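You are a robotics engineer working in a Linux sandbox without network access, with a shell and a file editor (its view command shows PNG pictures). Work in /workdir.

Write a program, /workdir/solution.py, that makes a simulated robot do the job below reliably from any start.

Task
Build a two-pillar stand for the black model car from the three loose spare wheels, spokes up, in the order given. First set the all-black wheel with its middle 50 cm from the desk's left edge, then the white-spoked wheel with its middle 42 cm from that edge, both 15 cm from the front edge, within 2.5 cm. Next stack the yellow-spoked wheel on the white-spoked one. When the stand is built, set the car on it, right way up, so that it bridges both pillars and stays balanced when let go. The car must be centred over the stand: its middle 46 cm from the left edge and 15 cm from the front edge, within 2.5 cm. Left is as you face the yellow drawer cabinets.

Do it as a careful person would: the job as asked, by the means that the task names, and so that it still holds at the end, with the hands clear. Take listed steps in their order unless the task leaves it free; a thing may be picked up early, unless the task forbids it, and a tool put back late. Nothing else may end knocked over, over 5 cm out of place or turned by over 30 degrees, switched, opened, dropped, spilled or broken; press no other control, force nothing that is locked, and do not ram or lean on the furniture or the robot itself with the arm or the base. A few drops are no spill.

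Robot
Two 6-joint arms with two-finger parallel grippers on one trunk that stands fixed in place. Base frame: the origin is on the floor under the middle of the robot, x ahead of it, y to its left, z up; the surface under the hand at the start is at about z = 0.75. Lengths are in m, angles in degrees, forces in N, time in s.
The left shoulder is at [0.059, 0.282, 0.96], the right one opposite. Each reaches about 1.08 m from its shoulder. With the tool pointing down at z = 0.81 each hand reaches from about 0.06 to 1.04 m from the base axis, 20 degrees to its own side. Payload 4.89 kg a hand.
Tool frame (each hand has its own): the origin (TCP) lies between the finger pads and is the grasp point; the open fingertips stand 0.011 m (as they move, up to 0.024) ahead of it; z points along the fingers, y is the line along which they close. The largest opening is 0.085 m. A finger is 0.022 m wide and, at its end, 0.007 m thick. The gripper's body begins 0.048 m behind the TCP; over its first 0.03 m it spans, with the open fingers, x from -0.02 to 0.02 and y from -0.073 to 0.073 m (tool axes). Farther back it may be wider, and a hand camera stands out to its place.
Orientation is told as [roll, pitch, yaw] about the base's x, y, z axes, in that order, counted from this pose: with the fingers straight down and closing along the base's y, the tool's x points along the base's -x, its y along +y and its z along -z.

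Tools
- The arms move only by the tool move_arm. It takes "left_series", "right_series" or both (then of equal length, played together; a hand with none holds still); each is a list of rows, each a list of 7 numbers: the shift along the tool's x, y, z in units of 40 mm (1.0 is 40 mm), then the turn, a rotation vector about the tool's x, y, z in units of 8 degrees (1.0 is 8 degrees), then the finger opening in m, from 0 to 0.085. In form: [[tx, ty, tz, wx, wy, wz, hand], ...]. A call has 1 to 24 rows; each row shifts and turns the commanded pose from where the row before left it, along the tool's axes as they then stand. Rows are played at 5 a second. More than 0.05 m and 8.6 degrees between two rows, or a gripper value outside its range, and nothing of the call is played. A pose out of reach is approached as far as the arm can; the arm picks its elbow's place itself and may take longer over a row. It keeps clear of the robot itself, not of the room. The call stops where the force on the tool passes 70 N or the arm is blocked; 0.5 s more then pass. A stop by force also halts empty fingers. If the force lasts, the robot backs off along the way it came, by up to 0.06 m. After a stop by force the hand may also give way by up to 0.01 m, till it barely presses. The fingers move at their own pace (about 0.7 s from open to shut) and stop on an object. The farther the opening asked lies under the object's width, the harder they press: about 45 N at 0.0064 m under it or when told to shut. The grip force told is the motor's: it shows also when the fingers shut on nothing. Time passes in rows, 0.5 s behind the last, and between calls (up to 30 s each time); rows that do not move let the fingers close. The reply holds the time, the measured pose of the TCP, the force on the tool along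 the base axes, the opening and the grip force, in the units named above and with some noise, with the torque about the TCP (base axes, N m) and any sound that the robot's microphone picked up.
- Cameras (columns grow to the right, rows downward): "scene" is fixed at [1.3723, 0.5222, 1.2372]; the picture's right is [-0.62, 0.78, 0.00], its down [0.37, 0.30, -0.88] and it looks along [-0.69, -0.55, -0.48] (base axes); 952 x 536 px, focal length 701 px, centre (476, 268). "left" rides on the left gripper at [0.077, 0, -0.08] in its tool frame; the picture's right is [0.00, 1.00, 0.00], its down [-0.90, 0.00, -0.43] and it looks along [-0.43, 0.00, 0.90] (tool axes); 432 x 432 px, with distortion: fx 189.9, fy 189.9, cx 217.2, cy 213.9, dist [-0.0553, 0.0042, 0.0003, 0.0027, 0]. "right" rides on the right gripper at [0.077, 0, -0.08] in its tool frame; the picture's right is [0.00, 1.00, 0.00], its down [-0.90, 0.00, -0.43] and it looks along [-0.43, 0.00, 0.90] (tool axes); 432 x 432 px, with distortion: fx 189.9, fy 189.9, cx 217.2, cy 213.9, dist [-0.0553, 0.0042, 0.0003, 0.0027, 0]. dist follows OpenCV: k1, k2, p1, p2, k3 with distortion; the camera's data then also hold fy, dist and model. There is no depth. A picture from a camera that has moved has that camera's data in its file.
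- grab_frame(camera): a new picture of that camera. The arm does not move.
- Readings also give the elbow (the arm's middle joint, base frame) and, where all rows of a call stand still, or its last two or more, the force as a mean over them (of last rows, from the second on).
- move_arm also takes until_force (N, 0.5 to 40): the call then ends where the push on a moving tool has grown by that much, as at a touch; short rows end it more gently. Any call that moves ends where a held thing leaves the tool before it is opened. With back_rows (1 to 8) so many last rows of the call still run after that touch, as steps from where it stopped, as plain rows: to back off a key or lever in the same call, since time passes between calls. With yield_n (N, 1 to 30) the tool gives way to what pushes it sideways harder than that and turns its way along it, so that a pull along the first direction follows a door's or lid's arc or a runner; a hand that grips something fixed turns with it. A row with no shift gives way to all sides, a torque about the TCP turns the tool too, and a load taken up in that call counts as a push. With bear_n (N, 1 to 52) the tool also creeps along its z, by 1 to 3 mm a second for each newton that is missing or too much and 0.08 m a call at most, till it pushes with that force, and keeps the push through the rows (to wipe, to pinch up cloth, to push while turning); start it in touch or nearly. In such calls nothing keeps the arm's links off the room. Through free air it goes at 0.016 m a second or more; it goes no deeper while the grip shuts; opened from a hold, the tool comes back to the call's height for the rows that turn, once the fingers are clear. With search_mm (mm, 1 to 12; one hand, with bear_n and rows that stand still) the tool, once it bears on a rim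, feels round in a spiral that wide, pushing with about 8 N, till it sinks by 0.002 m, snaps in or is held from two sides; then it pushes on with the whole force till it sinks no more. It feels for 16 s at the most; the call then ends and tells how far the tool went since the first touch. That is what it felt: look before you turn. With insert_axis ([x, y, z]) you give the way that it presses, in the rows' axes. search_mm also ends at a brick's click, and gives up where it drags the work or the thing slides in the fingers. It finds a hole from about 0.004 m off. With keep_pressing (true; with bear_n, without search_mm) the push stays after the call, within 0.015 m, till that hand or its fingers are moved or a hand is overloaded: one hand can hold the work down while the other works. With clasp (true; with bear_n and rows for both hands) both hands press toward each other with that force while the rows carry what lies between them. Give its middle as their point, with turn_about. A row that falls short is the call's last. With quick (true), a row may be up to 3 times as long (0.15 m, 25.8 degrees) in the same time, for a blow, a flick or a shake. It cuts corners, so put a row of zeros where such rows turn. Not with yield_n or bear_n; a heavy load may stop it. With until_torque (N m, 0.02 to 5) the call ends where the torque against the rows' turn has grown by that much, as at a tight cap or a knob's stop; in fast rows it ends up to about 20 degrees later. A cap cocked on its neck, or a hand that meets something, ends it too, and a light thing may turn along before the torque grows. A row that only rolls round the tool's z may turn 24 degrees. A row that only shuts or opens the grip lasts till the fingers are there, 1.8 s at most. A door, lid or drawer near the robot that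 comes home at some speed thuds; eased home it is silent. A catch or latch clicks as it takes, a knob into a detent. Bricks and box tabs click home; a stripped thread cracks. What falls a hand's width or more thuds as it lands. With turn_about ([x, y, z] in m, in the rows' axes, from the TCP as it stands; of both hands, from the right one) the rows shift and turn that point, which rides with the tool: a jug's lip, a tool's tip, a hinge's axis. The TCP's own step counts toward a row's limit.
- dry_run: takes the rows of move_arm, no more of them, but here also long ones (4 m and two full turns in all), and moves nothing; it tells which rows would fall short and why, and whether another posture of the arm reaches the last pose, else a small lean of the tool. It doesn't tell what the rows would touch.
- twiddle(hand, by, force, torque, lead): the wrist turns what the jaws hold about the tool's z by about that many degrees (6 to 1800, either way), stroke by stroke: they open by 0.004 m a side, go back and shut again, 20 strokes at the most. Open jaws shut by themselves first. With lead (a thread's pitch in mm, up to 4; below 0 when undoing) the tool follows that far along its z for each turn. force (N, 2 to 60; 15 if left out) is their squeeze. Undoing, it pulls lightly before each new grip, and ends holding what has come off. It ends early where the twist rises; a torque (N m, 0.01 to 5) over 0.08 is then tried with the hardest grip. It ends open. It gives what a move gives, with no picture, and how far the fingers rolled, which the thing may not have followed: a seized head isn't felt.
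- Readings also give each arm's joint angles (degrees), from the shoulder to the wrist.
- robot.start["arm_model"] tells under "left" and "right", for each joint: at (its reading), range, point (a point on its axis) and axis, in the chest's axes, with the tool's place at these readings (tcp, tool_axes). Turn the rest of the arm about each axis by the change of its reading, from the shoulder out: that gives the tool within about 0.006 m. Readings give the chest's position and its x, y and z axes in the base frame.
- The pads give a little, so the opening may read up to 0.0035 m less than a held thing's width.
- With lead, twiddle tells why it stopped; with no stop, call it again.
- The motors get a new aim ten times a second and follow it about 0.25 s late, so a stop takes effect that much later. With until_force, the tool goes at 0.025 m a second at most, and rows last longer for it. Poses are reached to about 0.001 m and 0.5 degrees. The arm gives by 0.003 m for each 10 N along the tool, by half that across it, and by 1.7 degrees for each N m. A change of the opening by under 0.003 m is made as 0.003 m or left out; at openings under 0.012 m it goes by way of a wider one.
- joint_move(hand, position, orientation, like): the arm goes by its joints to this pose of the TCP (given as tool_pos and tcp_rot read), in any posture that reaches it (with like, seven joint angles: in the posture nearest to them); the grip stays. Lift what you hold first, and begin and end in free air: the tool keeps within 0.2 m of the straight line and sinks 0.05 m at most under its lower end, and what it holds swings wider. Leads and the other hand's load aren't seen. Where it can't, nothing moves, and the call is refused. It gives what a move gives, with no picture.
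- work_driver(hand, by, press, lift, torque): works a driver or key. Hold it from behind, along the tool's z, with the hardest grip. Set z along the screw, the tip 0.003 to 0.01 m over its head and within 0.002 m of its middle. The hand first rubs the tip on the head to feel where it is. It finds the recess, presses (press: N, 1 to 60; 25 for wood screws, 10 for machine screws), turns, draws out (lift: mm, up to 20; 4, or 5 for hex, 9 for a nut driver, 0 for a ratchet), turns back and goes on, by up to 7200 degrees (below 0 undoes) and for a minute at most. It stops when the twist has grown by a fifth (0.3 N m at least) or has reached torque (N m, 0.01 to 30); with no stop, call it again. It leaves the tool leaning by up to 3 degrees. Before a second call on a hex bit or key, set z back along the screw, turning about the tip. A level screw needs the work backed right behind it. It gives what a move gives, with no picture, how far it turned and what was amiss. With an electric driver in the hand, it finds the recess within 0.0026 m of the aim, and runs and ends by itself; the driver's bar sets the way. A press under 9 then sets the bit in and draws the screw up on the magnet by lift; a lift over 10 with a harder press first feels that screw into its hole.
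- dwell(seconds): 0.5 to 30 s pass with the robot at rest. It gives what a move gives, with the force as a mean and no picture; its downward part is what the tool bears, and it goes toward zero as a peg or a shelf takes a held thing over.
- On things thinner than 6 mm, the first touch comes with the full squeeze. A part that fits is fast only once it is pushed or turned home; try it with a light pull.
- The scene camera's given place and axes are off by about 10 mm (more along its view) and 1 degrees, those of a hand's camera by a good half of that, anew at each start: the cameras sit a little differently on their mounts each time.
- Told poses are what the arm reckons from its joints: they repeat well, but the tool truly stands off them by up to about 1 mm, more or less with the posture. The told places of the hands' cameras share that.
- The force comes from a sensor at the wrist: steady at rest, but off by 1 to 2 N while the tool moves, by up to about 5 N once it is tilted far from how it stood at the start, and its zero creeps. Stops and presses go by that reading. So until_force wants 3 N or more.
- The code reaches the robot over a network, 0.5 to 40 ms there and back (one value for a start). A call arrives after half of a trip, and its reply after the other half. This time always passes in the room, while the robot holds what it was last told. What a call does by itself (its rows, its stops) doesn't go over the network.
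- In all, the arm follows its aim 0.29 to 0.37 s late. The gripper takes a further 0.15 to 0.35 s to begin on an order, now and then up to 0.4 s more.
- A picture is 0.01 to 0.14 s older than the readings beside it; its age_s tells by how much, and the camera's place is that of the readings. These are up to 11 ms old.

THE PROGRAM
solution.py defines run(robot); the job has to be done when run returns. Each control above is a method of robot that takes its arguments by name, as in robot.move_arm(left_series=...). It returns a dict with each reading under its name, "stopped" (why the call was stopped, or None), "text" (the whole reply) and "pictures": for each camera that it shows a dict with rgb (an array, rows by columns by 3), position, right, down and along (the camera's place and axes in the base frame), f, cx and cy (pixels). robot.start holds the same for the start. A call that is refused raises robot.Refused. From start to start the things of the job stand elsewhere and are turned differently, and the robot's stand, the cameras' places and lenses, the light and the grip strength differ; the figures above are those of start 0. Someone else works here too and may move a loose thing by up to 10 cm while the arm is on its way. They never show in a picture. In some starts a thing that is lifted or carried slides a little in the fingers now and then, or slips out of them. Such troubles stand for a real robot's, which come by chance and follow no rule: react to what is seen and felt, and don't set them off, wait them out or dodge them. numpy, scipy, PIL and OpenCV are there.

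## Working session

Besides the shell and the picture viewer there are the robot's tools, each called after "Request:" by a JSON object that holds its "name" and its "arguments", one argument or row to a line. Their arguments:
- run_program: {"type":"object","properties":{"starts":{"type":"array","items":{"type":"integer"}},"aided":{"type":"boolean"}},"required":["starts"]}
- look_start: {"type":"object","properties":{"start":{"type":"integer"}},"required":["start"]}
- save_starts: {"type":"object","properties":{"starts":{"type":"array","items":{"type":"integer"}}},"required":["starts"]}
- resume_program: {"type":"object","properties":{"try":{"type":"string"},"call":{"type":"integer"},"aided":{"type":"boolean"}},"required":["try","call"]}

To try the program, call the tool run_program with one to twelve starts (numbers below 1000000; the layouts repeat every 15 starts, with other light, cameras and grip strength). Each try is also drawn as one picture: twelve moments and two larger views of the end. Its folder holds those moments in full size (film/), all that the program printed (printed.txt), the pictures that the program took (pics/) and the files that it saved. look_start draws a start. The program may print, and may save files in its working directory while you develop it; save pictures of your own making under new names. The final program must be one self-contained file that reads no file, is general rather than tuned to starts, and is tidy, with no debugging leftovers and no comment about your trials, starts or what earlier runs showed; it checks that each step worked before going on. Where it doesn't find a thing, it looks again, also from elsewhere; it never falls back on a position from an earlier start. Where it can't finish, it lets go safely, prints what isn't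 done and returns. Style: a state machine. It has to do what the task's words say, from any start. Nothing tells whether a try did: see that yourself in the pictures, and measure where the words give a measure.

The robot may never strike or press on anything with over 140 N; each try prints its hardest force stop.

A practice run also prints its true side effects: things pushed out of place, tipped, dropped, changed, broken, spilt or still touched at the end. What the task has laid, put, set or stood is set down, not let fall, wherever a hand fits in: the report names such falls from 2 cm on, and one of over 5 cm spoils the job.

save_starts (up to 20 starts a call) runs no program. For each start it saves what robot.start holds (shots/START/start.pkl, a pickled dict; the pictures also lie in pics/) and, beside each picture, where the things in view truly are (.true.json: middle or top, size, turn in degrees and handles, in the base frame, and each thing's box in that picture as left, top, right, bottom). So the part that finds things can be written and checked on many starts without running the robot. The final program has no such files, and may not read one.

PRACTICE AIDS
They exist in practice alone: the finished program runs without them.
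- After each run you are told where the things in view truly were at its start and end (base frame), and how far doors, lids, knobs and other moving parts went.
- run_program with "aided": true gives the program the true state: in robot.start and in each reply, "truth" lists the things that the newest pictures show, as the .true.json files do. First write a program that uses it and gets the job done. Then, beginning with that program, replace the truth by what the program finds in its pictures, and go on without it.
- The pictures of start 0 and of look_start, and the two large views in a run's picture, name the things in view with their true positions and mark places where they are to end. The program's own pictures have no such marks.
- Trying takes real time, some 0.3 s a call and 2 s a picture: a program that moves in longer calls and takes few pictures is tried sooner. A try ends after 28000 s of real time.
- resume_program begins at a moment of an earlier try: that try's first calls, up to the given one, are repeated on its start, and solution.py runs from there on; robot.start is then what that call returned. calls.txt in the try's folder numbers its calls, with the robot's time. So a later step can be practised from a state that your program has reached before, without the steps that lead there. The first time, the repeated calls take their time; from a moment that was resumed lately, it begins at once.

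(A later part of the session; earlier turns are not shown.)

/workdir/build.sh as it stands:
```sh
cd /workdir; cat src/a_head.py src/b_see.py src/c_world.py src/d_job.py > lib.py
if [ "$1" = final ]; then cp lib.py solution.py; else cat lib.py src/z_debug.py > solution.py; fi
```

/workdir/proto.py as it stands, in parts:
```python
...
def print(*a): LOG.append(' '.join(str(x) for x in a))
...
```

Request:
{"name": "run_program", "arguments": {
  "starts": [136,137],
  "aided": true
}}

```text
start 136: the program ran to its end; ended at 152 s after 116 calls; force stops 0; side effects: none; picture: runs/010_start136/film.png
truly, at the start (base frame, m): black wheel middle [0.749, -0.082, 0.767], turned -126.0 degrees; desk front strip top [0.705, -0.35, 0.75], turned -90.0 degrees; white spoked wheel middle [0.878, -0.07, 0.76], turned -90.0 degrees; yellow spoked wheel middle [0.872, 0.303, 0.76], turned 38.0 degrees; model car chassis middle [0.781, -0.304, 0.782], turned 0.0 degrees; sealed label carton middle [0.778, 0.407, 0.765], turned -90.0 degrees; green pack plug middle [0.888, 0.23, 0.753], turned 4.0 degrees; rear left car wheel middle [0.732, -0.223, 0.773], turned to 0.0 degrees (shut 0.0, open 360.0); green pack lead middle [0.885, 0.175, 0.753]; gold pack plug middle [0.943, 0.23, 0.753], turned 4.0 degrees; front left car wheel middle [0.732, -0.371, 0.773], turned to 0.0 degrees (shut 0.0, open 360.0); gold pack lead middle [0.94, 0.175, 0.753]; rear right car wheel middle [0.83, -0.223, 0.773], turned to 0.0 degrees (shut 0.0, open 360.0); green label pack middle [0.885, 0.08, 0.758], turned -90.0 degrees; charge current dial middle [1.069, 0.318, 0.806], turned to -0.0 degrees (shut -60.0, open 60.0); charger start key middle [1.069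, 0.273, 0.8], slid to -0.0 (shut 0.0, open 0.002)
truly, at the end (base frame, m): black wheel middle [0.721, 0.099, 0.767], turned -127.0 degrees; desk front strip top [0.705, -0.35, 0.75], turned -90.0 degrees; white spoked wheel middle [0.719, 0.18, 0.76], turned -94.0 degrees; yellow spoked wheel middle [0.719, 0.18, 0.78], turned 38.0 degrees; model car chassis middle [0.72, -0.077, 0.782], turned 1.0 degrees; front right car wheel middle [0.77, -0.143, 0.773], turned to 1.8 degrees (shut 0.0, open 360.0); rear right car wheel middle [0.768, 0.005, 0.773], turned to -1.2 degrees (shut 0.0, open 360.0); front left car wheel middle [0.672, -0.145, 0.773], turned to 2.0 degrees (shut 0.0, open 360.0); rear left car wheel middle [0.67, 0.003, 0.773], turned to 1.2 degrees (shut 0.0, open 360.0); sealed label carton middle [0.778, 0.407, 0.765], turned -90.0 degrees; green label pack middle [0.885, 0.08, 0.758], turned -90.0 degrees; bind plug middle [0.908, -0.214, 0.767], turned -78.0 degrees; bind loop middle [0.926, -0.212, 0.783]; receiver middle [0.891, -0.217, 0.757], turned -78.0 degrees; throttle lead middle [0.947, -0.205, 0.775]; servo lead middle [0.927, -0.234, 0.761]
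truly, parts that move: rear left car wheel turns from 0 (shut) to 360 (open) degrees: 0 at the start, -0.1 to 1.2 on the way, 1.2 at the end; front left car wheel turns from 0 (shut) to 360 (open) degrees: 0 at the start, 0 to 2 on the way, 2 at the end; rear right car wheel turns from 0 (shut) to 360 (open) degrees: 0 at the start, -1.2 to 0.1 on the way, -1.2 at the end; charge current dial turns from -60 (shut) to 60 (open) degrees: -0 at the start, -0 to -0 on the way, -0 at the end; charger start key slides from 0 (shut) to 2 (open) mm: -0 at the start, -0 to -0 on the way, -0 at the end; front right car wheel turns from 0 (shut) to 360 (open) degrees: 0 at the start, 0 to 1.8 on the way, 1.8 at the end; throttle trigger turns from 0 (shut) to 22 (open) degrees: 0 at the start, 0 to 0 on the way, 0 at the end; steering trim knob turns from -120 (shut) to 120 (open) degrees: -0 at the start, -0 to -0 on the way, -0 at the end
FAULT ('trouble', 'car', 4)
Not done, as of a staged fault. Not in place: car.
agra2 aset1 wgra1 wset1 ygra1 yset1 cgra1

start 137: the program ran to its end; ended at 113 s after 80 calls; force stops 0; side effects: none; picture: runs/010_start137/film.png
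truly, at the start (base frame, m): black wheel middle [0.644, -0.034, 0.767], turned 85.0 degrees; desk front strip top [0.655, -0.3, 0.75], turned -90.0 degrees; white spoked wheel middle [0.773, -0.017, 0.76], turned 150.0 degrees; yellow spoked wheel middle [0.752, 0.163, 0.76], turned -99.0 degrees; model car chassis middle [0.691, -0.298, 0.782], turned 0.0 degrees; sealed label carton middle [0.66, 0.457, 0.765], turned -90.0 degrees; green pack plug middle [0.838, 0.28, 0.753], turned 4.0 degrees; green pack lead middle [0.834, 0.225, 0.753]; gold pack plug middle [0.893, 0.28, 0.753], turned 4.0 degrees; gold pack lead middle [0.889, 0.225, 0.753]; green label pack middle [0.835, 0.13, 0.758], turned -90.0 degrees; rear left car wheel middle [0.642, -0.217, 0.773], turned to 0.0 degrees (shut 0.0, open 360.0); gold label pack middle [0.89, 0.13, 0.758], turned -90.0 degrees; charge current dial middle [1.019, 0.368, 0.806], turned to -0.0 degrees (shut -60.0, open 60.0); charger start key middle [1.019, 0.323, 0.8], slid to -0.0 (shut 0.0, open 0.002); rear right car wheel middle [0.74, -0.217, 0.773], turned to 0.0 degrees (shut 0.0, open 360.0)
truly, at the end (base frame, m): black wheel middle [0.669, 0.15, 0.767], turned 85.0 degrees; desk front strip top [0.655, -0.3, 0.75], turned -90.0 degrees; white spoked wheel middle [0.669, 0.23, 0.76], turned 151.0 degrees; yellow spoked wheel middle [0.76, 0.19, 0.76], turned -99.0 degrees; model car chassis middle [0.691, -0.298, 0.782], turned 0.0 degrees; green pack lead middle [0.834, 0.225, 0.753]; green label pack middle [0.835, 0.13, 0.758], turned -90.0 degrees; rear left car wheel middle [0.642, -0.217, 0.773], turned to 0.0 degrees (shut 0.0, open 360.0); green pack plug middle [0.838, 0.28, 0.753], turned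 4.0 degrees; gold pack lead middle [0.889, 0.225, 0.753]; gold label pack middle [0.89, 0.13, 0.758], turned -90.0 degrees; gold pack plug middle [0.893, 0.28, 0.753], turned 4.0 degrees; rear right car wheel middle [0.74, -0.217, 0.773], turned to 0.0 degrees (shut 0.0, open 360.0); load test key middle [1.007, 0.175, 0.778], slid to -0.0 (shut 0.0, open 0.002); charger start key middle [1.019, 0.323, 0.8], slid to -0.0 (shut 0.0, open 0.002); front left car wheel middle [0.642, -0.365, 0.773], turned to 0.0 degrees (shut 0.0, open 360.0)
truly, parts that move: rear left car wheel turns from 0 (shut) to 360 (open) degrees: 0 at the start, 0 to 0 on the way, 0 at the end; charge current dial turns from -60 (shut) to 60 (open) degrees: -0 at the start, -0 to -0 on the way, -0 at the end; charger start key slides from 0 (shut) to 2 (open) mm: -0 at the start, -0 to -0 on the way, -0 at the end; rear right car wheel turns from 0 (shut) to 360 (open) degrees: 0 at the start, 0 to 0 on the way, 0 at the end; front left car wheel turns from 0 (shut) to 360 (open) degrees: 0 at the start, 0 to 0 on the way, 0 at the end; load test key slides from 0 (shut) to 2 (open) mm: -0 at the start, -0 to -0 on the way, -0 at the end; steering trim knob turns from -120 (shut) to 120 (open) degrees: -0 at the start, -0 to -0 on the way, -0 at the end; steering rate knob turns from -120 (shut) to 120 (open) degrees: -0 at the start, -0 to -0 on the way, -0 at the end
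FAULT ('trouble', 'yellow-spoked wheel', 2)
Not done, as of a staged fault. Not in place: yellow-spoked wheel, car.
agra1 aset1 wgra1 wset1 ygra1
```

```bash
cd /workdir && sh build.sh final && python - <<'EOF'
import ast,re
s=open('solution.py').read(); t=ast.parse(s)
names={n.id for n in ast.walk(t) if isinstance(n,ast.Name) and isinstance(n.ctx,ast.Load)}|{n.attr for n in ast.walk(t) if isinstance(n,ast.Attribute)}
defs=[n.name for n in ast.walk(t) if isinstance(n,(ast.FunctionDef,ast.ClassDef))]+[x.id for n in t.body if isinstance(n,ast.Assign) for tg in n.targets for x in ast.walk(tg) if isinstance(x,ast.Name)]+[a.asname or a.name for n in t.body if isinstance(n,(ast.Import,ast.ImportFrom)) for a in n.names]
print('unused:',[d for d in defs if d not in names and not d.startswith('__')])
print('suspect:',re.findall(r'open\(|pickle|truth|DEBUG|FAULT|imwrite|trial|sleep',s))
print('triple blanks:',len(re.findall(r'\n{4,}',s)),' headers without two blanks:',len(re.findall(r'[^\n]\n\n?# ------',s)), 'trailing ws', len(re.findall(r' \n',s)), repr(s[-40:]))
EOF
md5sum solution.py; cp solution.py final_v1.py
```

```text
unused: ['survey', 'choose', 'search', 'approach', 'grasp', 'carry', 'set_down', 'confirm', 'give_up']
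suspect: []
triple blanks: 0  headers without two blanks: 0 trailing ws 0 '\n\n\ndef run(robot):\n    Job(robot).run()\n'
c0df809f0a80a304b0d5a55aa4864520  solution.py
```

Request:
{"name": "run_program", "arguments": {
  "starts": [3001,3002,3003,3004,3005,3006,3007,3008]
}}

```text
start 3001: the program ran to its end; ended at 154 s after 114 calls; force stops 0; side effects: none; picture: runs/011_start3001/film.png
truly, at the start (base frame, m): black wheel middle [0.749, -0.082, 0.767], turned -126.0 degrees; desk front strip top [0.705, -0.35, 0.75], turned -90.0 degrees; white spoked wheel middle [0.878, -0.07, 0.76], turned -90.0 degrees; yellow spoked wheel middle [0.872, 0.303, 0.76], turned 38.0 degrees; model car chassis middle [0.781, -0.304, 0.782], turned 0.0 degrees; rear left car wheel middle [0.732, -0.223, 0.773], turned to 0.0 degrees (shut 0.0, open 360.0); front left car wheel middle [0.732, -0.371, 0.773], turned to 0.0 degrees (shut 0.0, open 360.0); sealed label carton middle [0.778, 0.407, 0.765], turned -90.0 degrees; rear right car wheel middle [0.83, -0.223, 0.773], turned to 0.0 degrees (shut 0.0, open 360.0); front right car wheel middle [0.83, -0.371, 0.773], turned to 0.0 degrees (shut 0.0, open 360.0); green pack plug middle [0.888, 0.23, 0.753], turned 4.0 degrees; green pack lead middle [0.885, 0.175, 0.753]
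truly, at the end (base frame, m): black wheel middle [0.719, 0.103, 0.767], turned -126.0 degrees; desk front strip top [0.705, -0.35, 0.75], turned -90.0 degrees; white spoked wheel middle [0.718, 0.183, 0.76], turned -90.0 degrees; model car chassis middle [0.717, 0.136, 0.812], turned 1.0 degrees; rear left car wheel middle [0.667, 0.217, 0.808], turned to -0.4 degrees (shut 0.0, open 360.0); sealed label carton middle [0.778, 0.407, 0.765], turned -90.0 degrees; front left car wheel middle [0.67, 0.069, 0.797], turned to -0.2 degrees (shut 0.0, open 360.0); rear right car wheel middle [0.765, 0.219, 0.808], turned to -2.8 degrees (shut 0.0, open 360.0); front right car wheel middle [0.768, 0.071, 0.797], turned to 3.7 degrees (shut 0.0, open 360.0); bind plug middle [0.908, -0.214, 0.767], turned -78.0 degrees; receiver middle [0.891, -0.217, 0.757], turned -78.0 degrees; bind loop middle [0.926, -0.212, 0.783]; steering servo middle [0.903, -0.256, 0.757], turned -68.0 degrees; servo lead middle [0.927, -0.234, 0.761]; throttle lead middle [0.947, -0.205, 0.775]; green pack plug middle [0.888, 0.23, 0.753], turned 4.0 degrees
truly, parts that move: rear left car wheel turns from 0 (shut) to 360 (open) degrees: 0 at the start, -0.4 to 0 on the way, -0.4 at the end; front left car wheel turns from 0 (shut) to 360 (open) degrees: 0 at the start, -0.2 to 0 on the way, -0.2 at the end; rear right car wheel turns from 0 (shut) to 360 (open) degrees: 0 at the start, -2.8 to 0 on the way, -2.8 at the end; front right car wheel turns from 0 (shut) to 360 (open) degrees: 0 at the start, 0 to 3.7 on the way, 3.7 at the end; charge current dial turns from -60 (shut) to 60 (open) degrees: -0 at the start, -0 to -0 on the way, -0 at the end; charger start key slides from 0 (shut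) to 2 (open) mm: -0 at the start, -0 to -0 on the way, -0 at the end; steering trim knob turns from -120 (shut) to 120 (open) degrees: -0 at the start, -0 to -0 on the way, -0 at the end; throttle trigger turns from 0 (shut) to 22 (open) degrees: 0 at the start, 0 to 0 on the way, 0 at the end
Done: the stand is built and the car rests on it.

start 3002: the program ran to its end; ended at 236 s after 171 calls; force stops 0; side effects: none; picture: runs/011_start3002/film.png
truly, at the start (base frame, m): black wheel middle [0.644, -0.034, 0.767], turned 85.0 degrees; desk front strip top [0.655, -0.3, 0.75], turned -90.0 degrees; white spoked wheel middle [0.773, -0.017, 0.76], turned 150.0 degrees; yellow spoked wheel middle [0.752, 0.163, 0.76], turned -99.0 degrees; model car chassis middle [0.691, -0.298, 0.782], turned 0.0 degrees; rear left car wheel middle [0.642, -0.217, 0.773], turned to 0.0 degrees (shut 0.0, open 360.0); rear right car wheel middle [0.74, -0.217, 0.773], turned to 0.0 degrees (shut 0.0, open 360.0); front left car wheel middle [0.642, -0.365, 0.773], turned to 0.0 degrees (shut 0.0, open 360.0); front right car wheel middle [0.74, -0.365, 0.773], turned to 0.0 degrees (shut 0.0, open 360.0); sealed label carton middle [0.66, 0.457, 0.765], turned -90.0 degrees; bind plug middle [0.858, -0.164, 0.767], turned -78.0 degrees; receiver middle [0.841, -0.167, 0.757], turned -78.0 degrees; bind loop middle [0.876, -0.162, 0.783]; green pack lead middle [0.835, 0.225, 0.753]; steering servo middle [0.853, -0.206, 0.757], turned -68.0 degrees; green pack plug middle [0.838, 0.28, 0.753], turned 4.0 degrees
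truly, at the end (base frame, m): black wheel middle [0.671, 0.148, 0.767], turned 79.0 degrees; desk front strip top [0.655, -0.3, 0.75], turned -90.0 degrees; white spoked wheel middle [0.67, 0.23, 0.76], turned 148.0 degrees; yellow spoked wheel middle [0.67, 0.23, 0.78], turned -98.0 degrees; model car chassis middle [0.672, 0.18, 0.811], turned 0.0 degrees; sealed label carton middle [0.66, 0.457, 0.765], turned -90.0 degrees; rear left car wheel middle [0.623, 0.262, 0.808], turned to -57.4 degrees (shut 0.0, open 360.0); front left car wheel middle [0.622, 0.114, 0.797], turned to -35.3 degrees (shut 0.0, open 360.0); rear right car wheel middle [0.721, 0.262, 0.808], turned to -89.6 degrees (shut 0.0, open 360.0); front right car wheel middle [0.72, 0.114, 0.797], turned to -49.9 degrees (shut 0.0, open 360.0); bind plug middle [0.858, -0.164, 0.767], turned -78.0 degrees; receiver middle [0.841, -0.167, 0.757], turned -78.0 degrees; bind loop middle [0.876, -0.162, 0.783]; steering servo middle [0.853, -0.206, 0.757], turned -68.0 degrees; servo lead middle [0.877, -0.184, 0.761]; throttle lead middle [0.897, -0.155, 0.775]
truly, parts that move: rear left car wheel turns from 0 (shut) to 360 (open) degrees: 0 at the start, -60.1 to 0 on the way, -57.4 at the end; rear right car wheel turns from 0 (shut) to 360 (open) degrees: 0 at the start, -89.6 to 0 on the way, -89.6 at the end; front left car wheel turns from 0 (shut) to 360 (open) degrees: 0 at the start, -43.5 to 0.1 on the way, -35.3 at the end; front right car wheel turns from 0 (shut) to 360 (open) degrees: 0 at the start, -50.7 to 0.1 on the way, -49.9 at the end; charge current dial turns from -60 (shut) to 60 (open) degrees: -0 at the start, -0 to -0 on the way, -0 at the end; charger start key slides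 from 0 (shut) to 2 (open) mm: -0 at the start, -0 to -0 on the way, -0 at the end; throttle trigger turns from 0 (shut) to 22 (open) degrees: 0 at the start, 0 to 0 on the way, 0 at the end; steering trim knob turns from -120 (shut) to 120 (open) degrees: -0 at the start, -0 to -0 on the way, -0 at the end
Done: the stand is built and the car rests on it.

start 3003: the program ran to its end; ended at 158 s after 122 calls; force stops 0; side effects: none; picture: runs/011_start3003/film.png
truly, at the start (base frame, m): black wheel middle [0.7, -0.147, 0.767], turned 28.0 degrees; desk front strip top [0.705, -0.4, 0.75], turned -90.0 degrees; white spoked wheel middle [0.823, -0.103, 0.76], turned -174.0 degrees; yellow spoked wheel middle [0.808, 0.219, 0.76], turned 89.0 degrees; model car chassis middle [0.731, -0.328, 0.782], turned 0.0 degrees; rear left car wheel middle [0.682, -0.247, 0.773], turned to 0.0 degrees (shut 0.0, open 360.0); sealed label carton middle [0.729, 0.357, 0.765], turned -90.0 degrees; front left car wheel middle [0.682, -0.395, 0.773], turned to 0.0 degrees (shut 0.0, open 360.0); rear right car wheel middle [0.78, -0.247, 0.773], turned to 0.0 degrees (shut 0.0, open 360.0); front right car wheel middle [0.78, -0.395, 0.773], turned to 0.0 degrees (shut 0.0, open 360.0); green pack plug middle [0.888, 0.18, 0.753], turned 4.0 degrees; green pack lead middle [0.885, 0.125, 0.753]; gold pack plug middle [0.943, 0.18, 0.753], turned 4.0 degrees; green label pack middle [0.885, 0.03, 0.758], turned -90.0 degrees; gold pack lead middle [0.94, 0.125, 0.753]
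truly, at the end (base frame, m): black wheel middle [0.721, 0.051, 0.767], turned 24.0 degrees; desk front strip top [0.705, -0.4, 0.75], turned -90.0 degrees; white spoked wheel middle [0.72, 0.133, 0.76], turned -174.0 degrees; yellow spoked wheel middle [0.72, 0.133, 0.78], turned 89.0 degrees; model car chassis middle [0.722, 0.084, 0.811], turned 1.0 degrees; sealed label carton middle [0.729, 0.357, 0.765], turned -90.0 degrees; rear left car wheel middle [0.671, 0.164, 0.808], turned to -1.1 degrees (shut 0.0, open 360.0); front left car wheel middle [0.675, 0.016, 0.797], turned to -0.1 degrees (shut 0.0, open 360.0); rear right car wheel middle [0.769, 0.167, 0.807], turned to -1.6 degrees (shut 0.0, open 360.0); front right car wheel middle [0.773, 0.019, 0.797], turned to 0.2 degrees (shut 0.0, open 360.0); bind plug middle [0.908, -0.264, 0.767], turned -78.0 degrees; receiver middle [0.891, -0.267, 0.757], turned -78.0 degrees; bind loop middle [0.926, -0.262, 0.783]; steering servo middle [0.903, -0.306, 0.757], turned -68.0 degrees; servo lead middle [0.927, -0.284, 0.761]; throttle lead middle [0.947, -0.255, 0.775]
truly, parts that move: rear left car wheel turns from 0 (shut) to 360 (open) degrees: 0 at the start, -1.1 to 0 on the way, -1.1 at the end; front left car wheel turns from 0 (shut) to 360 (open) degrees: 0 at the start, -0.1 to 0.1 on the way, -0.1 at the end; rear right car wheel turns from 0 (shut) to 360 (open) degrees: 0 at the start, -1.6 to 0 on the way, -1.6 at the end; front right car wheel turns from 0 (shut) to 360 (open) degrees: 0 at the start, 0 to 0.2 on the way, 0.2 at the end; charge current dial turns from -60 (shut) to 60 (open) degrees: -0 at the start, -0 to -0 on the way, -0 at the end; charger start key slides from 0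 (shut) to 2 (open) mm: -0 at the start, -0 to -0 on the way, -0 at the end; steering trim knob turns from -120 (shut) to 120 (open) degrees: -0 at the start, -0 to -0 on the way, -0 at the end; steering rate knob turns from -120 (shut) to 120 (open) degrees: -0 at the start, -0 to -0 on the way, -0 at the end
Done: the stand is built and the car rests on it.

start 3004: the program ran to its end; ended at 169 s after 129 calls; force stops 0; side effects: none; picture: runs/011_start3004/film.png
truly, at the start (base frame, m): black wheel middle [0.703, -0.05, 0.767], turned -90.0 degrees; desk front strip top [0.705, -0.3, 0.75], turned -90.0 degrees; white spoked wheel middle [0.799, -0.03, 0.76], turned -144.0 degrees; yellow spoked wheel middle [0.817, 0.232, 0.76], turned 76.0 degrees; model car chassis middle [0.719, -0.259, 0.782], turned 0.0 degrees; rear left car wheel middle [0.67, -0.178, 0.773], turned to 0.0 degrees (shut 0.0, open 360.0); sealed label carton middle [0.713, 0.457, 0.765], turned -90.0 degrees; front left car wheel middle [0.67, -0.326, 0.773], turned to 0.0 degrees (shut 0.0, open 360.0); rear right car wheel middle [0.768, -0.178, 0.773], turned to 0.0 degrees (shut 0.0, open 360.0); front right car wheel middle [0.768, -0.326, 0.773], turned to 0.0 degrees (shut 0.0, open 360.0); green pack plug middle [0.888, 0.28, 0.753], turned 4.0 degrees; green pack lead middle [0.885, 0.225, 0.753]; gold pack plug middle [0.943, 0.28, 0.753], turned 4.0 degrees; gold pack lead middle [0.94, 0.225, 0.753]; green label pack middle [0.885, 0.13, 0.758], turned -90.0 degrees; bind plug middle [0.908, -0.164, 0.767], turned -78.0 degrees
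truly, at the end (base frame, m): black wheel middle [0.719, 0.151, 0.767], turned -89.0 degrees; desk front strip top [0.705, -0.3, 0.75], turned -90.0 degrees; white spoked wheel middle [0.719, 0.229, 0.76], turned -144.0 degrees; yellow spoked wheel middle [0.719, 0.229, 0.78], turned 75.0 degrees; model car chassis middle [0.718, 0.182, 0.811], turned -1.0 degrees; sealed label carton middle [0.713, 0.457, 0.765], turned -90.0 degrees; rear left car wheel middle [0.67, 0.264, 0.808], turned to -0.7 degrees (shut 0.0, open 360.0); front left car wheel middle [0.668, 0.117, 0.797], turned to 0.3 degrees (shut 0.0, open 360.0); rear right car wheel middle [0.768, 0.263, 0.808], turned to -3.5 degrees (shut 0.0, open 360.0); front right car wheel middle [0.766, 0.116, 0.797], turned to 2.2 degrees (shut 0.0, open 360.0); bind plug middle [0.908, -0.164, 0.767], turned -78.0 degrees; receiver middle [0.891, -0.167, 0.757], turned -78.0 degrees; bind loop middle [0.926, -0.162, 0.783]; steering servo middle [0.903, -0.206, 0.757], turned -68.0 degrees; servo lead middle [0.927, -0.184, 0.761]; throttle lead middle [0.947, -0.155, 0.775]
truly, parts that move: rear left car wheel turns from 0 (shut) to 360 (open) degrees: 0 at the start, -0.7 to 0 on the way, -0.7 at the end; front left car wheel turns from 0 (shut) to 360 (open) degrees: 0 at the start, 0 to 0.3 on the way, 0.3 at the end; rear right car wheel turns from 0 (shut) to 360 (open) degrees: 0 at the start, -3.5 to 0 on the way, -3.5 at the end; front right car wheel turns from 0 (shut) to 360 (open) degrees: 0 at the start, -0.2 to 2.2 on the way, 2.2 at the end; charge current dial turns from -60 (shut) to 60 (open) degrees: -0 at the start, -0 to -0 on the way, -0 at the end; charger start key slides from 0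 (shut) to 2 (open) mm: -0 at the start, -0 to -0 on the way, -0 at the end; throttle trigger turns from 0 (shut) to 22 (open) degrees: 0 at the start, 0 to 0 on the way, 0 at the end; steering trim knob turns from -120 (shut) to 120 (open) degrees: -0 at the start, -0 to -0 on the way, -0 at the end
Done: the stand is built and the car rests on it.

start 3005: the program ran to its end; ended at 154 s after 112 calls; force stops 0; side effects: none; picture: runs/011_start3005/film.png
truly, at the start (base frame, m): black wheel middle [0.746, -0.1, 0.767], turned -90.0 degrees; desk front strip top [0.705, -0.35, 0.75], turned -90.0 degrees; white spoked wheel middle [0.833, -0.08, 0.76], turned -139.0 degrees; yellow spoked wheel middle [0.811, 0.204, 0.76], turned 101.0 degrees; model car chassis middle [0.776, -0.307, 0.782], turned 0.0 degrees; front left car wheel middle [0.727, -0.374, 0.773], turned to 0.0 degrees (shut 0.0, open 360.0); steering rate knob middle [0.927, -0.407, 0.919], turned to -0.0 degrees (shut -120.0, open 120.0); steering trim knob middle [0.939, -0.388, 0.929], turned to -0.0 degrees (shut -120.0, open 120.0); brake knob middle [0.916, -0.426, 0.909], turned to -0.0 degrees (shut -120.0, open 120.0); rear left car wheel middle [0.727, -0.226, 0.773], turned to 0.0 degrees (shut 0.0, open 360.0); throttle rate knob middle [0.944, -0.417, 0.919], turned to -0.0 degrees (shut -120.0, open 120.0); throttle trim knob middle [0.956, -0.398, 0.929], turned to -0.0 degrees (shut -120.0, open 120.0); front right car wheel middle [0.825, -0.374, 0.773], turned to 0.0 degrees (shut 0.0, open 360.0); rear right car wheel middle [0.825, -0.226, 0.773], turned to 0.0 degrees (shut 0.0, open 360.0); transmitter middle [0.955, -0.381, 0.846], turned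 -121.0 degrees; throttle trigger middle [0.969, -0.357, 0.871], turned to 0.0 degrees (shut 0.0, open 22.0)
truly, at the end (base frame, m): black wheel middle [0.72, 0.1, 0.767], turned -90.0 degrees; desk front strip top [0.705, -0.35, 0.75], turned -90.0 degrees; white spoked wheel middle [0.72, 0.181, 0.76], turned -140.0 degrees; yellow spoked wheel middle [0.721, 0.181, 0.78], turned 101.0 degrees; model car chassis middle [0.721, 0.132, 0.811], turned -1.0 degrees; sealed label carton middle [0.756, 0.407, 0.765], turned -90.0 degrees; rear left car wheel middle [0.673, 0.214, 0.808], turned to -0.9 degrees (shut 0.0, open 360.0); front left car wheel middle [0.672, 0.067, 0.797], turned to -0.2 degrees (shut 0.0, open 360.0); rear right car wheel middle [0.771, 0.213, 0.808], turned to -1.5 degrees (shut 0.0, open 360.0); front right car wheel middle [0.77, 0.066, 0.797], turned to 3.3 degrees (shut 0.0, open 360.0); bind plug middle [0.908, -0.214, 0.767], turned -78.0 degrees; receiver middle [0.891, -0.217, 0.757], turned -78.0 degrees; servo plug middle [0.909, -0.221, 0.767], turned -78.0 degrees; bind loop middle [0.926, -0.212, 0.783]; steering servo middle [0.903, -0.256, 0.757], turned -68.0 degrees; servo lead middle [0.927, -0.234, 0.761]
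truly, parts that move: front left car wheel turns from 0 (shut) to 360 (open) degrees: 0 at the start, -0.2 to 0 on the way, -0.2 at the end; steering rate knob turns from -120 (shut) to 120 (open) degrees: -0 at the start, -0 to -0 on the way, -0 at the end; steering trim knob turns from -120 (shut) to 120 (open) degrees: -0 at the start, -0 to -0 on the way, -0 at the end; brake knob turns from -120 (shut) to 120 (open) degrees: -0 at the start, -0 to -0 on the way, -0 at the end; rear left car wheel turns from 0 (shut) to 360 (open) degrees: 0 at the start, -0.9 to 0 on the way, -0.9 at the end; throttle rate knob turns from -120 (shut) to 120 (open) degrees: -0 at the start, -0 to -0 on the way, -0 at the end; throttle trim knob turns from -120 (shut) to 120 (open) degrees: -0 at the start, -0 to -0 on the way, -0 at the end; front right car wheel turns from 0 (shut) to 360 (open) degrees: 0 at the start, 0 to 3.3 on the way, 3.3 at the end
Done: the stand is built and the car rests on it.

start 3006: the program ran to its end; ended at 169 s after 125 calls; force stops 0; side effects: none; picture: runs/011_start3006/film.png
truly, at the start (base frame, m): black wheel middle [0.791, -0.089, 0.767], turned -113.0 degrees; desk front strip top [0.705, -0.35, 0.75], turned -90.0 degrees; white spoked wheel middle [0.879, -0.07, 0.76], turned -90.0 degrees; yellow spoked wheel middle [0.891, 0.274, 0.76], turned 72.0 degrees; model car chassis middle [0.818, -0.257, 0.782], turned 0.0 degrees; sealed label carton middle [0.779, 0.407, 0.765], turned -90.0 degrees; rear left car wheel middle [0.769, -0.176, 0.773], turned to 0.0 degrees (shut 0.0, open 360.0); front left car wheel middle [0.769, -0.324, 0.773], turned to 0.0 degrees (shut 0.0, open 360.0); green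 pack plug middle [0.888, 0.23, 0.753], turned 4.0 degrees; green pack lead middle [0.885, 0.175, 0.753]; rear right car wheel middle [0.867, -0.176, 0.773], turned to 0.0 degrees (shut 0.0, open 360.0); gold pack plug middle [0.943, 0.23, 0.753], turned 4.0 degrees; front right car wheel middle [0.867, -0.324, 0.773], turned to 0.0 degrees (shut 0.0, open 360.0); gold pack lead middle [0.94, 0.175, 0.753]; bind plug middle [0.908, -0.214, 0.767], turned -78.0 degrees; receiver middle [0.891, -0.217, 0.757], turned -78.0 degrees
truly, at the end (base frame, m): black wheel middle [0.719, 0.099, 0.767], turned -110.0 degrees; desk front strip top [0.705, -0.35, 0.75], turned -90.0 degrees; white spoked wheel middle [0.719, 0.179, 0.76], turned -90.0 degrees; yellow spoked wheel middle [0.718, 0.179, 0.78], turned 72.0 degrees; model car chassis middle [0.718, 0.129, 0.811], turned 1.0 degrees; rear left car wheel middle [0.668, 0.21, 0.807], turned to -2.8 degrees (shut 0.0, open 360.0); front left car wheel middle [0.67, 0.063, 0.797], turned to 0.1 degrees (shut 0.0, open 360.0); sealed label carton middle [0.779, 0.407, 0.765], turned -90.0 degrees; rear right car wheel middle [0.766, 0.212, 0.808], turned to -3.1 degrees (shut 0.0, open 360.0); front right car wheel middle [0.768, 0.064, 0.797], turned to 3.2 degrees (shut 0.0, open 360.0); bind plug middle [0.908, -0.214, 0.767], turned -78.0 degrees; receiver middle [0.891, -0.217, 0.757], turned -78.0 degrees; bind loop middle [0.926, -0.212, 0.783]; steering servo middle [0.903, -0.256, 0.757], turned -68.0 degrees; servo lead middle [0.927, -0.234, 0.761]; throttle lead middle [0.947, -0.205, 0.775]
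truly, parts that move: rear left car wheel turns from 0 (shut) to 360 (open) degrees: 0 at the start, -3.2 to 0.2 on the way, -2.8 at the end; front left car wheel turns from 0 (shut) to 360 (open) degrees: 0 at the start, -0.6 to 1.8 on the way, 0.1 at the end; rear right car wheel turns from 0 (shut) to 360 (open) degrees: 0 at the start, -3.1 to 0.3 on the way, -3.1 at the end; front right car wheel turns from 0 (shut) to 360 (open) degrees: 0 at the start, 0 to 3.2 on the way, 3.2 at the end; charge current dial turns from -60 (shut) to 60 (open) degrees: -0 at the start, -0 to -0 on the way, -0 at the end; charger start key slides from 0 (shut) to 2 (open) mm: -0 at the start, -0 to -0 on the way, -0 at the end; throttle trigger turns from 0 (shut) to 22 (open) degrees: 0 at the start, 0 to 0 on the way, 0 at the end; steering wheel turns from 0 (shut) to 35 (open) degrees: -0 at the start, -0 to -0 on the way, -0 at the end
Done: the stand is built and the car rests on it.

start 3007: the program ran to its end; ended at 156 s after 117 calls; force stops 0; side effects: none; picture: runs/011_start3007/film.png
truly, at the start (base frame, m): black wheel middle [0.721, -0.103, 0.767], turned -2.0 degrees; desk front strip top [0.705, -0.35, 0.75], turned -90.0 degrees; white spoked wheel middle [0.836, -0.063, 0.76], turned -5.0 degrees; yellow spoked wheel middle [0.83, 0.251, 0.76], turned -87.0 degrees; model car chassis middle [0.752, -0.342, 0.782], turned 0.0 degrees; rear left car wheel middle [0.703, -0.261, 0.773], turned to 0.0 degrees (shut 0.0, open 360.0); sealed label carton middle [0.75, 0.407, 0.765], turned -90.0 degrees; rear right car wheel middle [0.801, -0.261, 0.773], turned to 0.0 degrees (shut 0.0, open 360.0); green pack plug middle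 [0.888, 0.23, 0.753], turned 4.0 degrees; green pack lead middle [0.885, 0.175, 0.753]; front left car wheel middle [0.703, -0.409, 0.773], turned to 0.0 degrees (shut 0.0, open 360.0); green label pack middle [0.885, 0.08, 0.758], turned -90.0 degrees; gold pack plug middle [0.943, 0.23, 0.753], turned 4.0 degrees; gold pack lead middle [0.94, 0.175, 0.753]; front right car wheel middle [0.801, -0.409, 0.773], turned to 0.0 degrees (shut 0.0, open 360.0); bind plug middle [0.908, -0.214, 0.767], turned -78.0 degrees
truly, at the end (base frame, m): black wheel middle [0.72, 0.102, 0.767], turned -2.0 degrees; desk front strip top [0.705, -0.35, 0.75], turned -90.0 degrees; white spoked wheel middle [0.718, 0.182, 0.76], turned -5.0 degrees; yellow spoked wheel middle [0.718, 0.181, 0.78], turned -87.0 degrees; model car chassis middle [0.72, 0.133, 0.811], turned 1.0 degrees; sealed label carton middle [0.75, 0.407, 0.765], turned -90.0 degrees; rear left car wheel middle [0.669, 0.214, 0.808], turned to 0.8 degrees (shut 0.0, open 360.0); front left car wheel middle [0.672, 0.066, 0.797], turned to 2.1 degrees (shut 0.0, open 360.0); rear right car wheel middle [0.767, 0.216, 0.808], turned to 1.4 degrees (shut 0.0, open 360.0); front right car wheel middle [0.77, 0.068, 0.797], turned to 2.0 degrees (shut 0.0, open 360.0); bind plug middle [0.908, -0.214, 0.767], turned -78.0 degrees; receiver middle [0.891, -0.217, 0.757], turned -78.0 degrees; bind loop middle [0.926, -0.212, 0.783]; steering servo middle [0.903, -0.256, 0.757], turned -68.0 degrees; green pack plug middle [0.888, 0.23, 0.753], turned 4.0 degrees; servo lead middle [0.927, -0.234, 0.761]
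truly, parts that move: rear left car wheel turns from 0 (shut) to 360 (open) degrees: 0 at the start, 0 to 1.6 on the way, 0.8 at the end; rear right car wheel turns from 0 (shut) to 360 (open) degrees: 0 at the start, 0 to 1.6 on the way, 1.4 at the end; front left car wheel turns from 0 (shut) to 360 (open) degrees: 0 at the start, 0 to 2.1 on the way, 2.1 at the end; front right car wheel turns from 0 (shut) to 360 (open) degrees: 0 at the start, 0 to 2 on the way, 2 at the end; charge current dial turns from -60 (shut) to 60 (open) degrees: -0 at the start, -0 to -0 on the way, -0 at the end; charger start key slides from 0 (shut) to 2 (open) mm: -0 at the start, -0 to -0 on the way, -0 at the end; throttle trigger turns from 0 (shut) to 22 (open) degrees: 0 at the start, 0 to 0 on the way, 0 at the end; steering wheel turns from 0 (shut) to 35 (open) degrees: -0 at the start, -0 to -0 on the way, -0 at the end
Done: the stand is built and the car rests on it.

start 3008: the program ran to its end; ended at 169 s after 126 calls; force stops 0; side effects: none; picture: runs/011_start3008/film.png
truly, at the start (base frame, m): black wheel middle [0.719, -0.05, 0.767], turned -90.0 degrees; desk front strip top [0.705, -0.3, 0.75], turned -90.0 degrees; white spoked wheel middle [0.829, -0.02, 0.76], turned -90.0 degrees; yellow spoked wheel middle [0.848, 0.329, 0.76], turned -169.0 degrees; model car chassis middle [0.767, -0.342, 0.782], turned 0.0 degrees; rear left car wheel middle [0.718, -0.261, 0.773], turned to 0.0 degrees (shut 0.0, open 360.0); sealed label carton middle [0.729, 0.457, 0.765], turned -90.0 degrees; rear right car wheel middle [0.816, -0.261, 0.773], turned to 0.0 degrees (shut 0.0, open 360.0); front left car wheel middle [0.718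, -0.409, 0.773], turned to 0.0 degrees (shut 0.0, open 360.0); brake knob middle [0.916, -0.376, 0.909], turned to -0.0 degrees (shut -120.0, open 120.0); steering rate knob middle [0.927, -0.357, 0.919], turned to -0.0 degrees (shut -120.0, open 120.0); steering trim knob middle [0.939, -0.338, 0.929], turned to -0.0 degrees (shut -120.0, open 120.0); front right car wheel middle [0.816, -0.409, 0.773], turned to 0.0 degrees (shut 0.0, open 360.0); throttle rate knob middle [0.944, -0.367, 0.919], turned to -0.0 degrees (shut -120.0, open 120.0); throttle trim knob middle [0.956, -0.348, 0.929], turned to -0.0 degrees (shut -120.0, open 120.0); green pack plug middle [0.888, 0.28, 0.753], turned 4.0 degrees
truly, at the end (base frame, m): black wheel middle [0.72, 0.15, 0.767], turned -92.0 degrees; desk front strip top [0.705, -0.3, 0.75], turned -90.0 degrees; white spoked wheel middle [0.72, 0.231, 0.76], turned -89.0 degrees; yellow spoked wheel middle [0.721, 0.229, 0.78], turned -169.0 degrees; model car chassis middle [0.72, 0.18, 0.811], turned -1.0 degrees; sealed label carton middle [0.729, 0.457, 0.765], turned -90.0 degrees; rear left car wheel middle [0.673, 0.262, 0.808], turned to 0.5 degrees (shut 0.0, open 360.0); front left car wheel middle [0.67, 0.115, 0.797], turned to 0.9 degrees (shut 0.0, open 360.0); front right car wheel middle [0.768, 0.113, 0.797], turned to 2.2 degrees (shut 0.0, open 360.0); rear right car wheel middle [0.77, 0.261, 0.808], turned to -3.4 degrees (shut 0.0, open 360.0); bind plug middle [0.908, -0.164, 0.767], turned -78.0 degrees; receiver middle [0.891, -0.167, 0.757], turned -78.0 degrees; servo plug middle [0.909, -0.171, 0.767], turned -78.0 degrees; bind loop middle [0.926, -0.162, 0.783]; steering servo middle [0.903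, -0.206, 0.757], turned -68.0 degrees; servo lead middle [0.927, -0.184, 0.761]
truly, parts that move: rear left car wheel turns from 0 (shut) to 360 (open) degrees: 0 at the start, -0.4 to 0.5 on the way, 0.5 at the end; rear right car wheel turns from 0 (shut) to 360 (open) degrees: 0 at the start, -3.4 to 0 on the way, -3.4 at the end; front left car wheel turns from 0 (shut) to 360 (open) degrees: 0 at the start, -0.4 to 0.9 on the way, 0.9 at the end; brake knob turns from -120 (shut) to 120 (open) degrees: -0 at the start, -0 to -0 on the way, -0 at the end; steering rate knob turns from -120 (shut) to 120 (open) degrees: -0 at the start, -0 to -0 on the way, -0 at the end; steering trim knob turns from -120 (shut) to 120 (open) degrees: -0 at the start, -0 to -0 on the way, -0 at the end; front right car wheel turns from 0 (shut) to 360 (open) degrees: 0 at the start, 0 to 2.2 on the way, 2.2 at the end; throttle rate knob turns from -120 (shut) to 120 (open) degrees: -0 at the start, -0 to -0 on the way, -0 at the end
Done: the stand is built and the car rests on it.
```

View /workdir/runs/011_start3001/film.png

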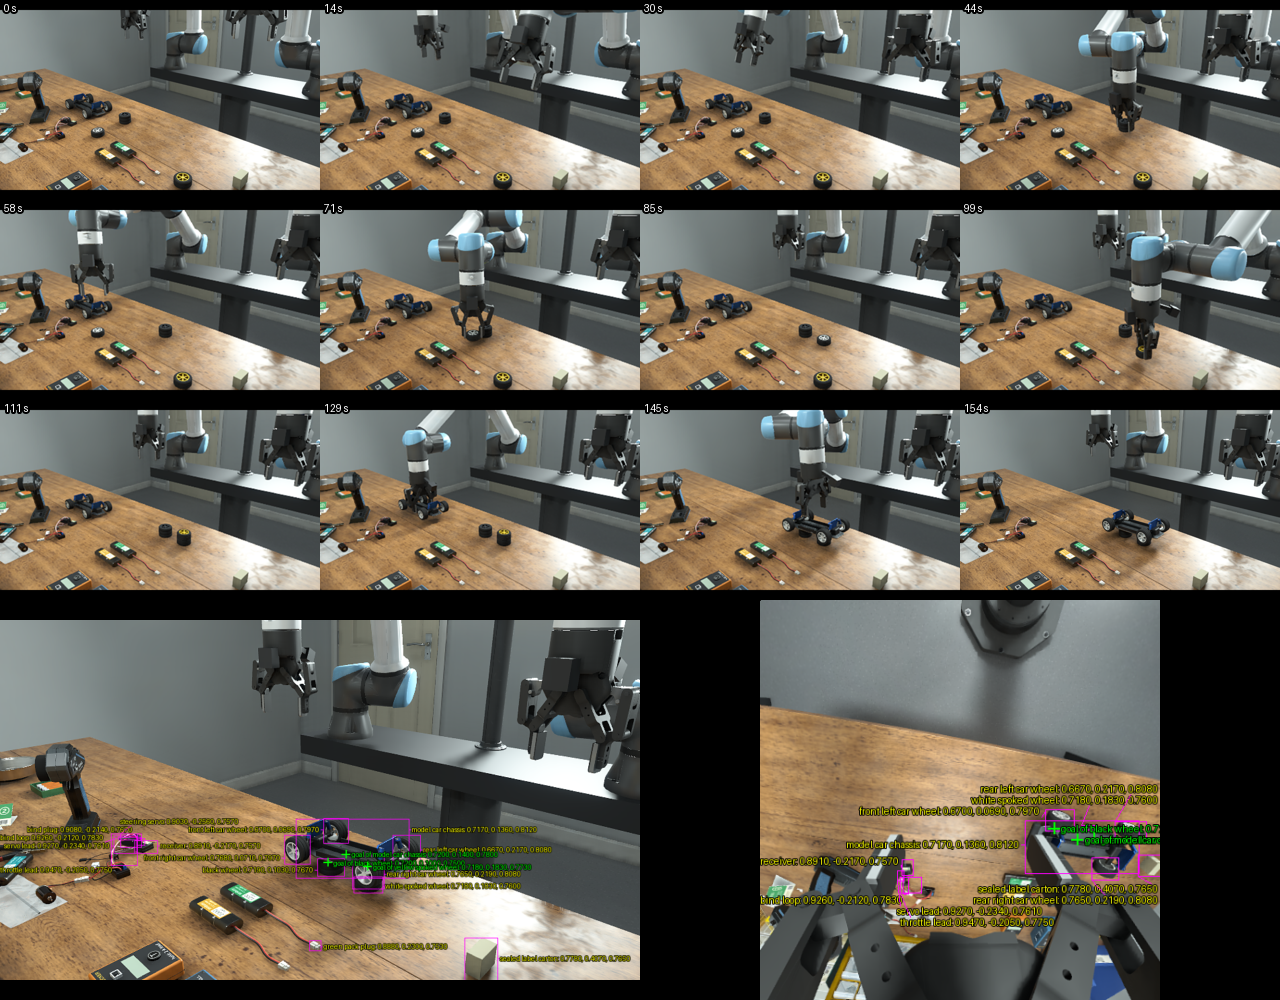

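```bash
cd /workdir && ls runs/011_start3002 runs/011_start3002/film; head -c 900 runs/011_start3002/calls.txt; echo; for d in runs/011_*; do echo $d $(grep -ciE "left the tool|thud" $d/calls.txt); done; grep -iE "left the tool|thud" runs/011_start3002/calls.txt | cut -c1-250
```

```text
runs/011_start3002:
calls.txt
film
film.png
pics
printed.txt
solution.py

runs/011_start3002/film:
00_0s.png
01_23s.png
02_39s.png
03_59s.png
04_77s.png
05_98s.png
06_111s.png
07_132s.png
08_157s.png
09_186s.png
10_208s.png
11_236s.png
1 2.3 s move_arm
2 2.4 s grab_frame
3 4.9 s move_arm
4 5.0 s grab_frame
5 9.6 s move_arm
6 9.6 s grab_frame
7 12.2 s move_arm
8 12.2 s grab_frame
9 15.8 s move_arm
10 15.8 s grab_frame
11 18.4 s move_arm
12 18.4 s grab_frame
13 22.6 s move_arm
14 22.6 s grab_frame
15 25.6 s move_arm
16 25.6 s grab_frame
17 32.3 s move_arm
18 35.4 s move_arm
19 35.4 s grab_frame
20 36.9 s move_arm
21 36.9 s grab_frame
22 38.8 s move_arm
23 38.8 s grab_frame
24 41.3 s move_arm
25 41.3 s grab_frame
26 43.2 s move_arm
27 46.6 s move_arm
28 46.6 s grab_frame
29 48.0 s move_arm
30 49.4 s move_arm
31 51.1 s move_arm
32 52.2 s move_arm
33 52.2 s grab_frame
34 55.5 s move_arm
35 59.4 s move_arm
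36 59.4 s grab_frame
37 60.9 s move_arm
38 60.9 s grab_frame
39 62.8 s move_arm
40 62.8 s grab_frame
41 65.3 s move_arm
42 65.3 s grab_frame
43 67.0 s move_arm
44 70.1 s move_arm
45 70.1 s grab_frame
46 71.2 s move_arm
47 
runs/011_start3001 0
runs/011_start3002 0
runs/011_start3003 0
runs/011_start3004 0
runs/011_start3005 0
runs/011_start3006 0
runs/011_start3007 0
runs/011_start3008 0
```

View /workdir/runs/011_start3002/film.png

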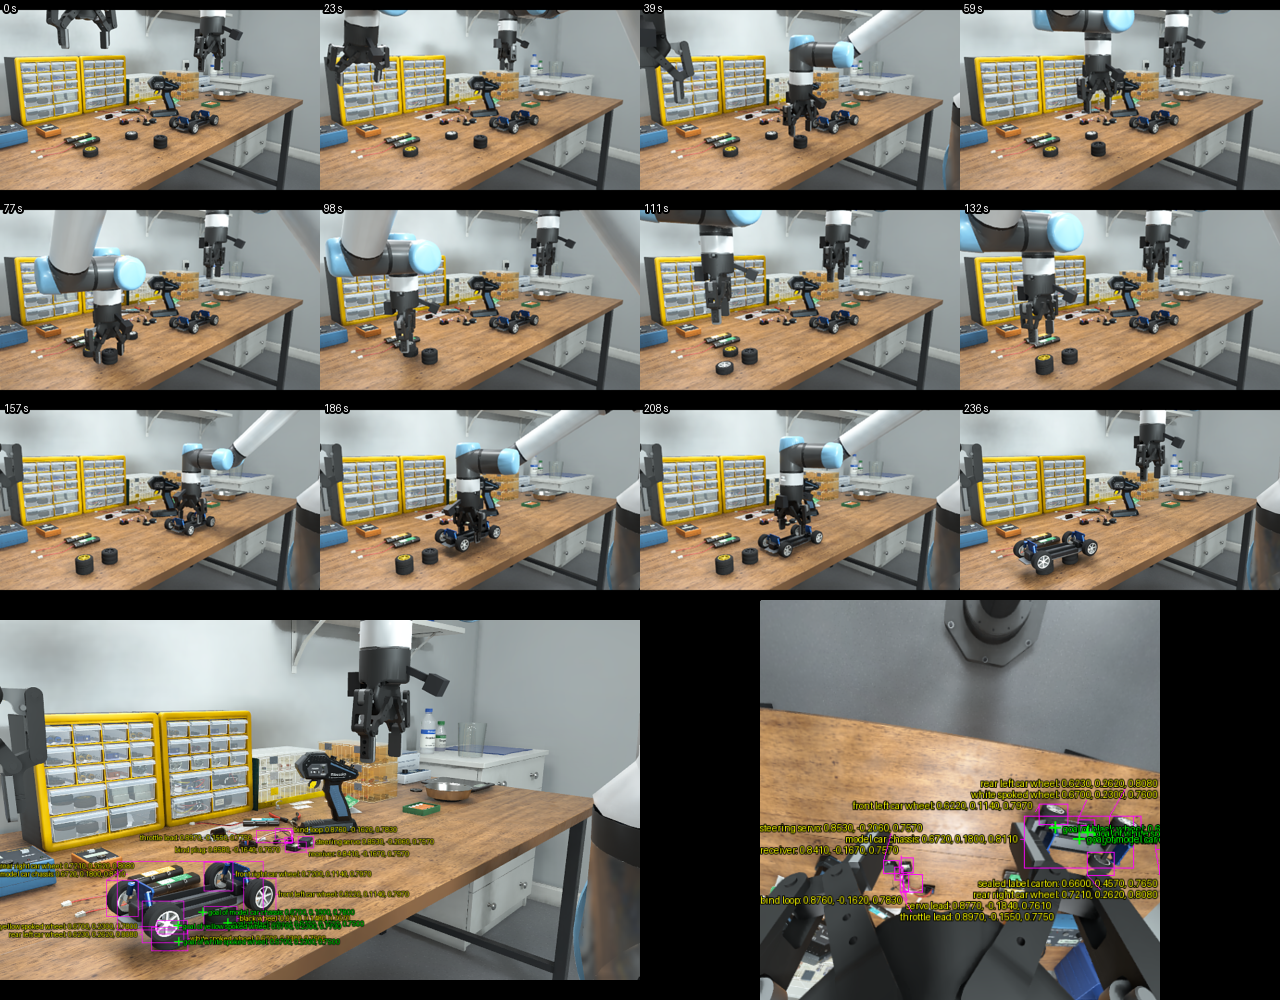

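```bash
cd /workdir && ls runs/011_start3002/pics | wc -l; ls runs/011_start3002/pics | head -4; ls runs/011_start3002/pics | tail -2; cat runs/011_start3002/pics/$(ls runs/011_start3002/pics | grep json | tail -1) | tr -d ' \n' | cut -c1-500; echo; cat runs/011_start3002/printed.txt | cut -c1-300
```

```text
148
000_left.json
000_left.png
000_right.json
000_right.png
199_right.json
199_right.png
{"position":[0.6705,0.1127,1.0406],"right":[-0.9999,0.0111,-0.0017],"down":[0.0092,0.902,0.4318],"along":[0.0063,0.4317,-0.902],"f":189.9,"cx":217.2,"cy":213.9,"fy":189.9,"dist":[-0.0553,0.0042,0.0003,0.0027,0],"model":"radial","age_s":0.014}

Done: the stand is built and the car rests on it.
```

```bash
cd /workdir && cat > seq.py <<'EOF'
import json,glob,sys,numpy as np
for d in sys.argv[1:]:
    out=[]
    for f in sorted(glob.glob(d+'/pics/*.json')):
        j=json.load(open(f)); R=np.column_stack([j['right'],j['down'],j['along']])
        C=np.column_stack([[0,1,0],[-.9,0,-.43],[-.43,0,.9]]); T=R@np.linalg.inv(C)
        p=np.array(j['position'])-T@[.077,0,-.08]; n=f.split('/')[-1]
        if p[2]<0.95: out.append(f'{n[:3]}{n[4]}({p[0]*1e3:.0f},{p[1]*1e3:.0f},{(p[2]-.75)*1e3:.0f})')
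    print(d[-5:],' '.join(out))
EOF
python seq.py runs/011_start3002
```

```text
t3002 023r(644,-37,155) 025r(645,-36,85) 028r(645,-35,63) 030r(645,-36,25) 034r(658,57,45) 040r(658,56,161) 044l(652,56,154) 046l(654,58,84) 048l(653,58,62) 051l(653,56,25) 054l(669,138,44) 057l(671,151,46) 060l(673,150,25) 065l(673,149,159) 069l(776,-17,154) 071l(775,-18,84) 073l(775,-17,62) 076l(775,-17,25) 079l(752,83,45) 082l(721,190,60) 084l(672,229,45) 088l(671,230,25) 092l(672,230,160) 096l(753,162,154) 098l(754,163,85) 100l(753,163,63) 103l(754,164,25) 106l(710,226,58) 109l(672,231,59) 112l(672,230,45) 117l(672,230,160) 121r(691,-293,150) 123r(691,-293,80) 125r(691,-293,58) 127r(691,-293,20) 135r(690,-257,160) 137r(691,-264,151) 139r(691,-264,79) 141r(692,-264,58) 144r(691,-264,20) 147r(691,-165,40) 151r(690,-53,39) 154r(682,62,57) 158r(673,-11,40) 161r(671,-21,41) 165r(671,-21,20) 170r(671,-21,160) 173r(672,-21,151) 175r(671,-21,80) 178r(671,-20,58) 180r(671,-20,20) 183r(671,74,58) 187r(670,186,66) 191r(671,188,51) 195r(671,182,160)
```

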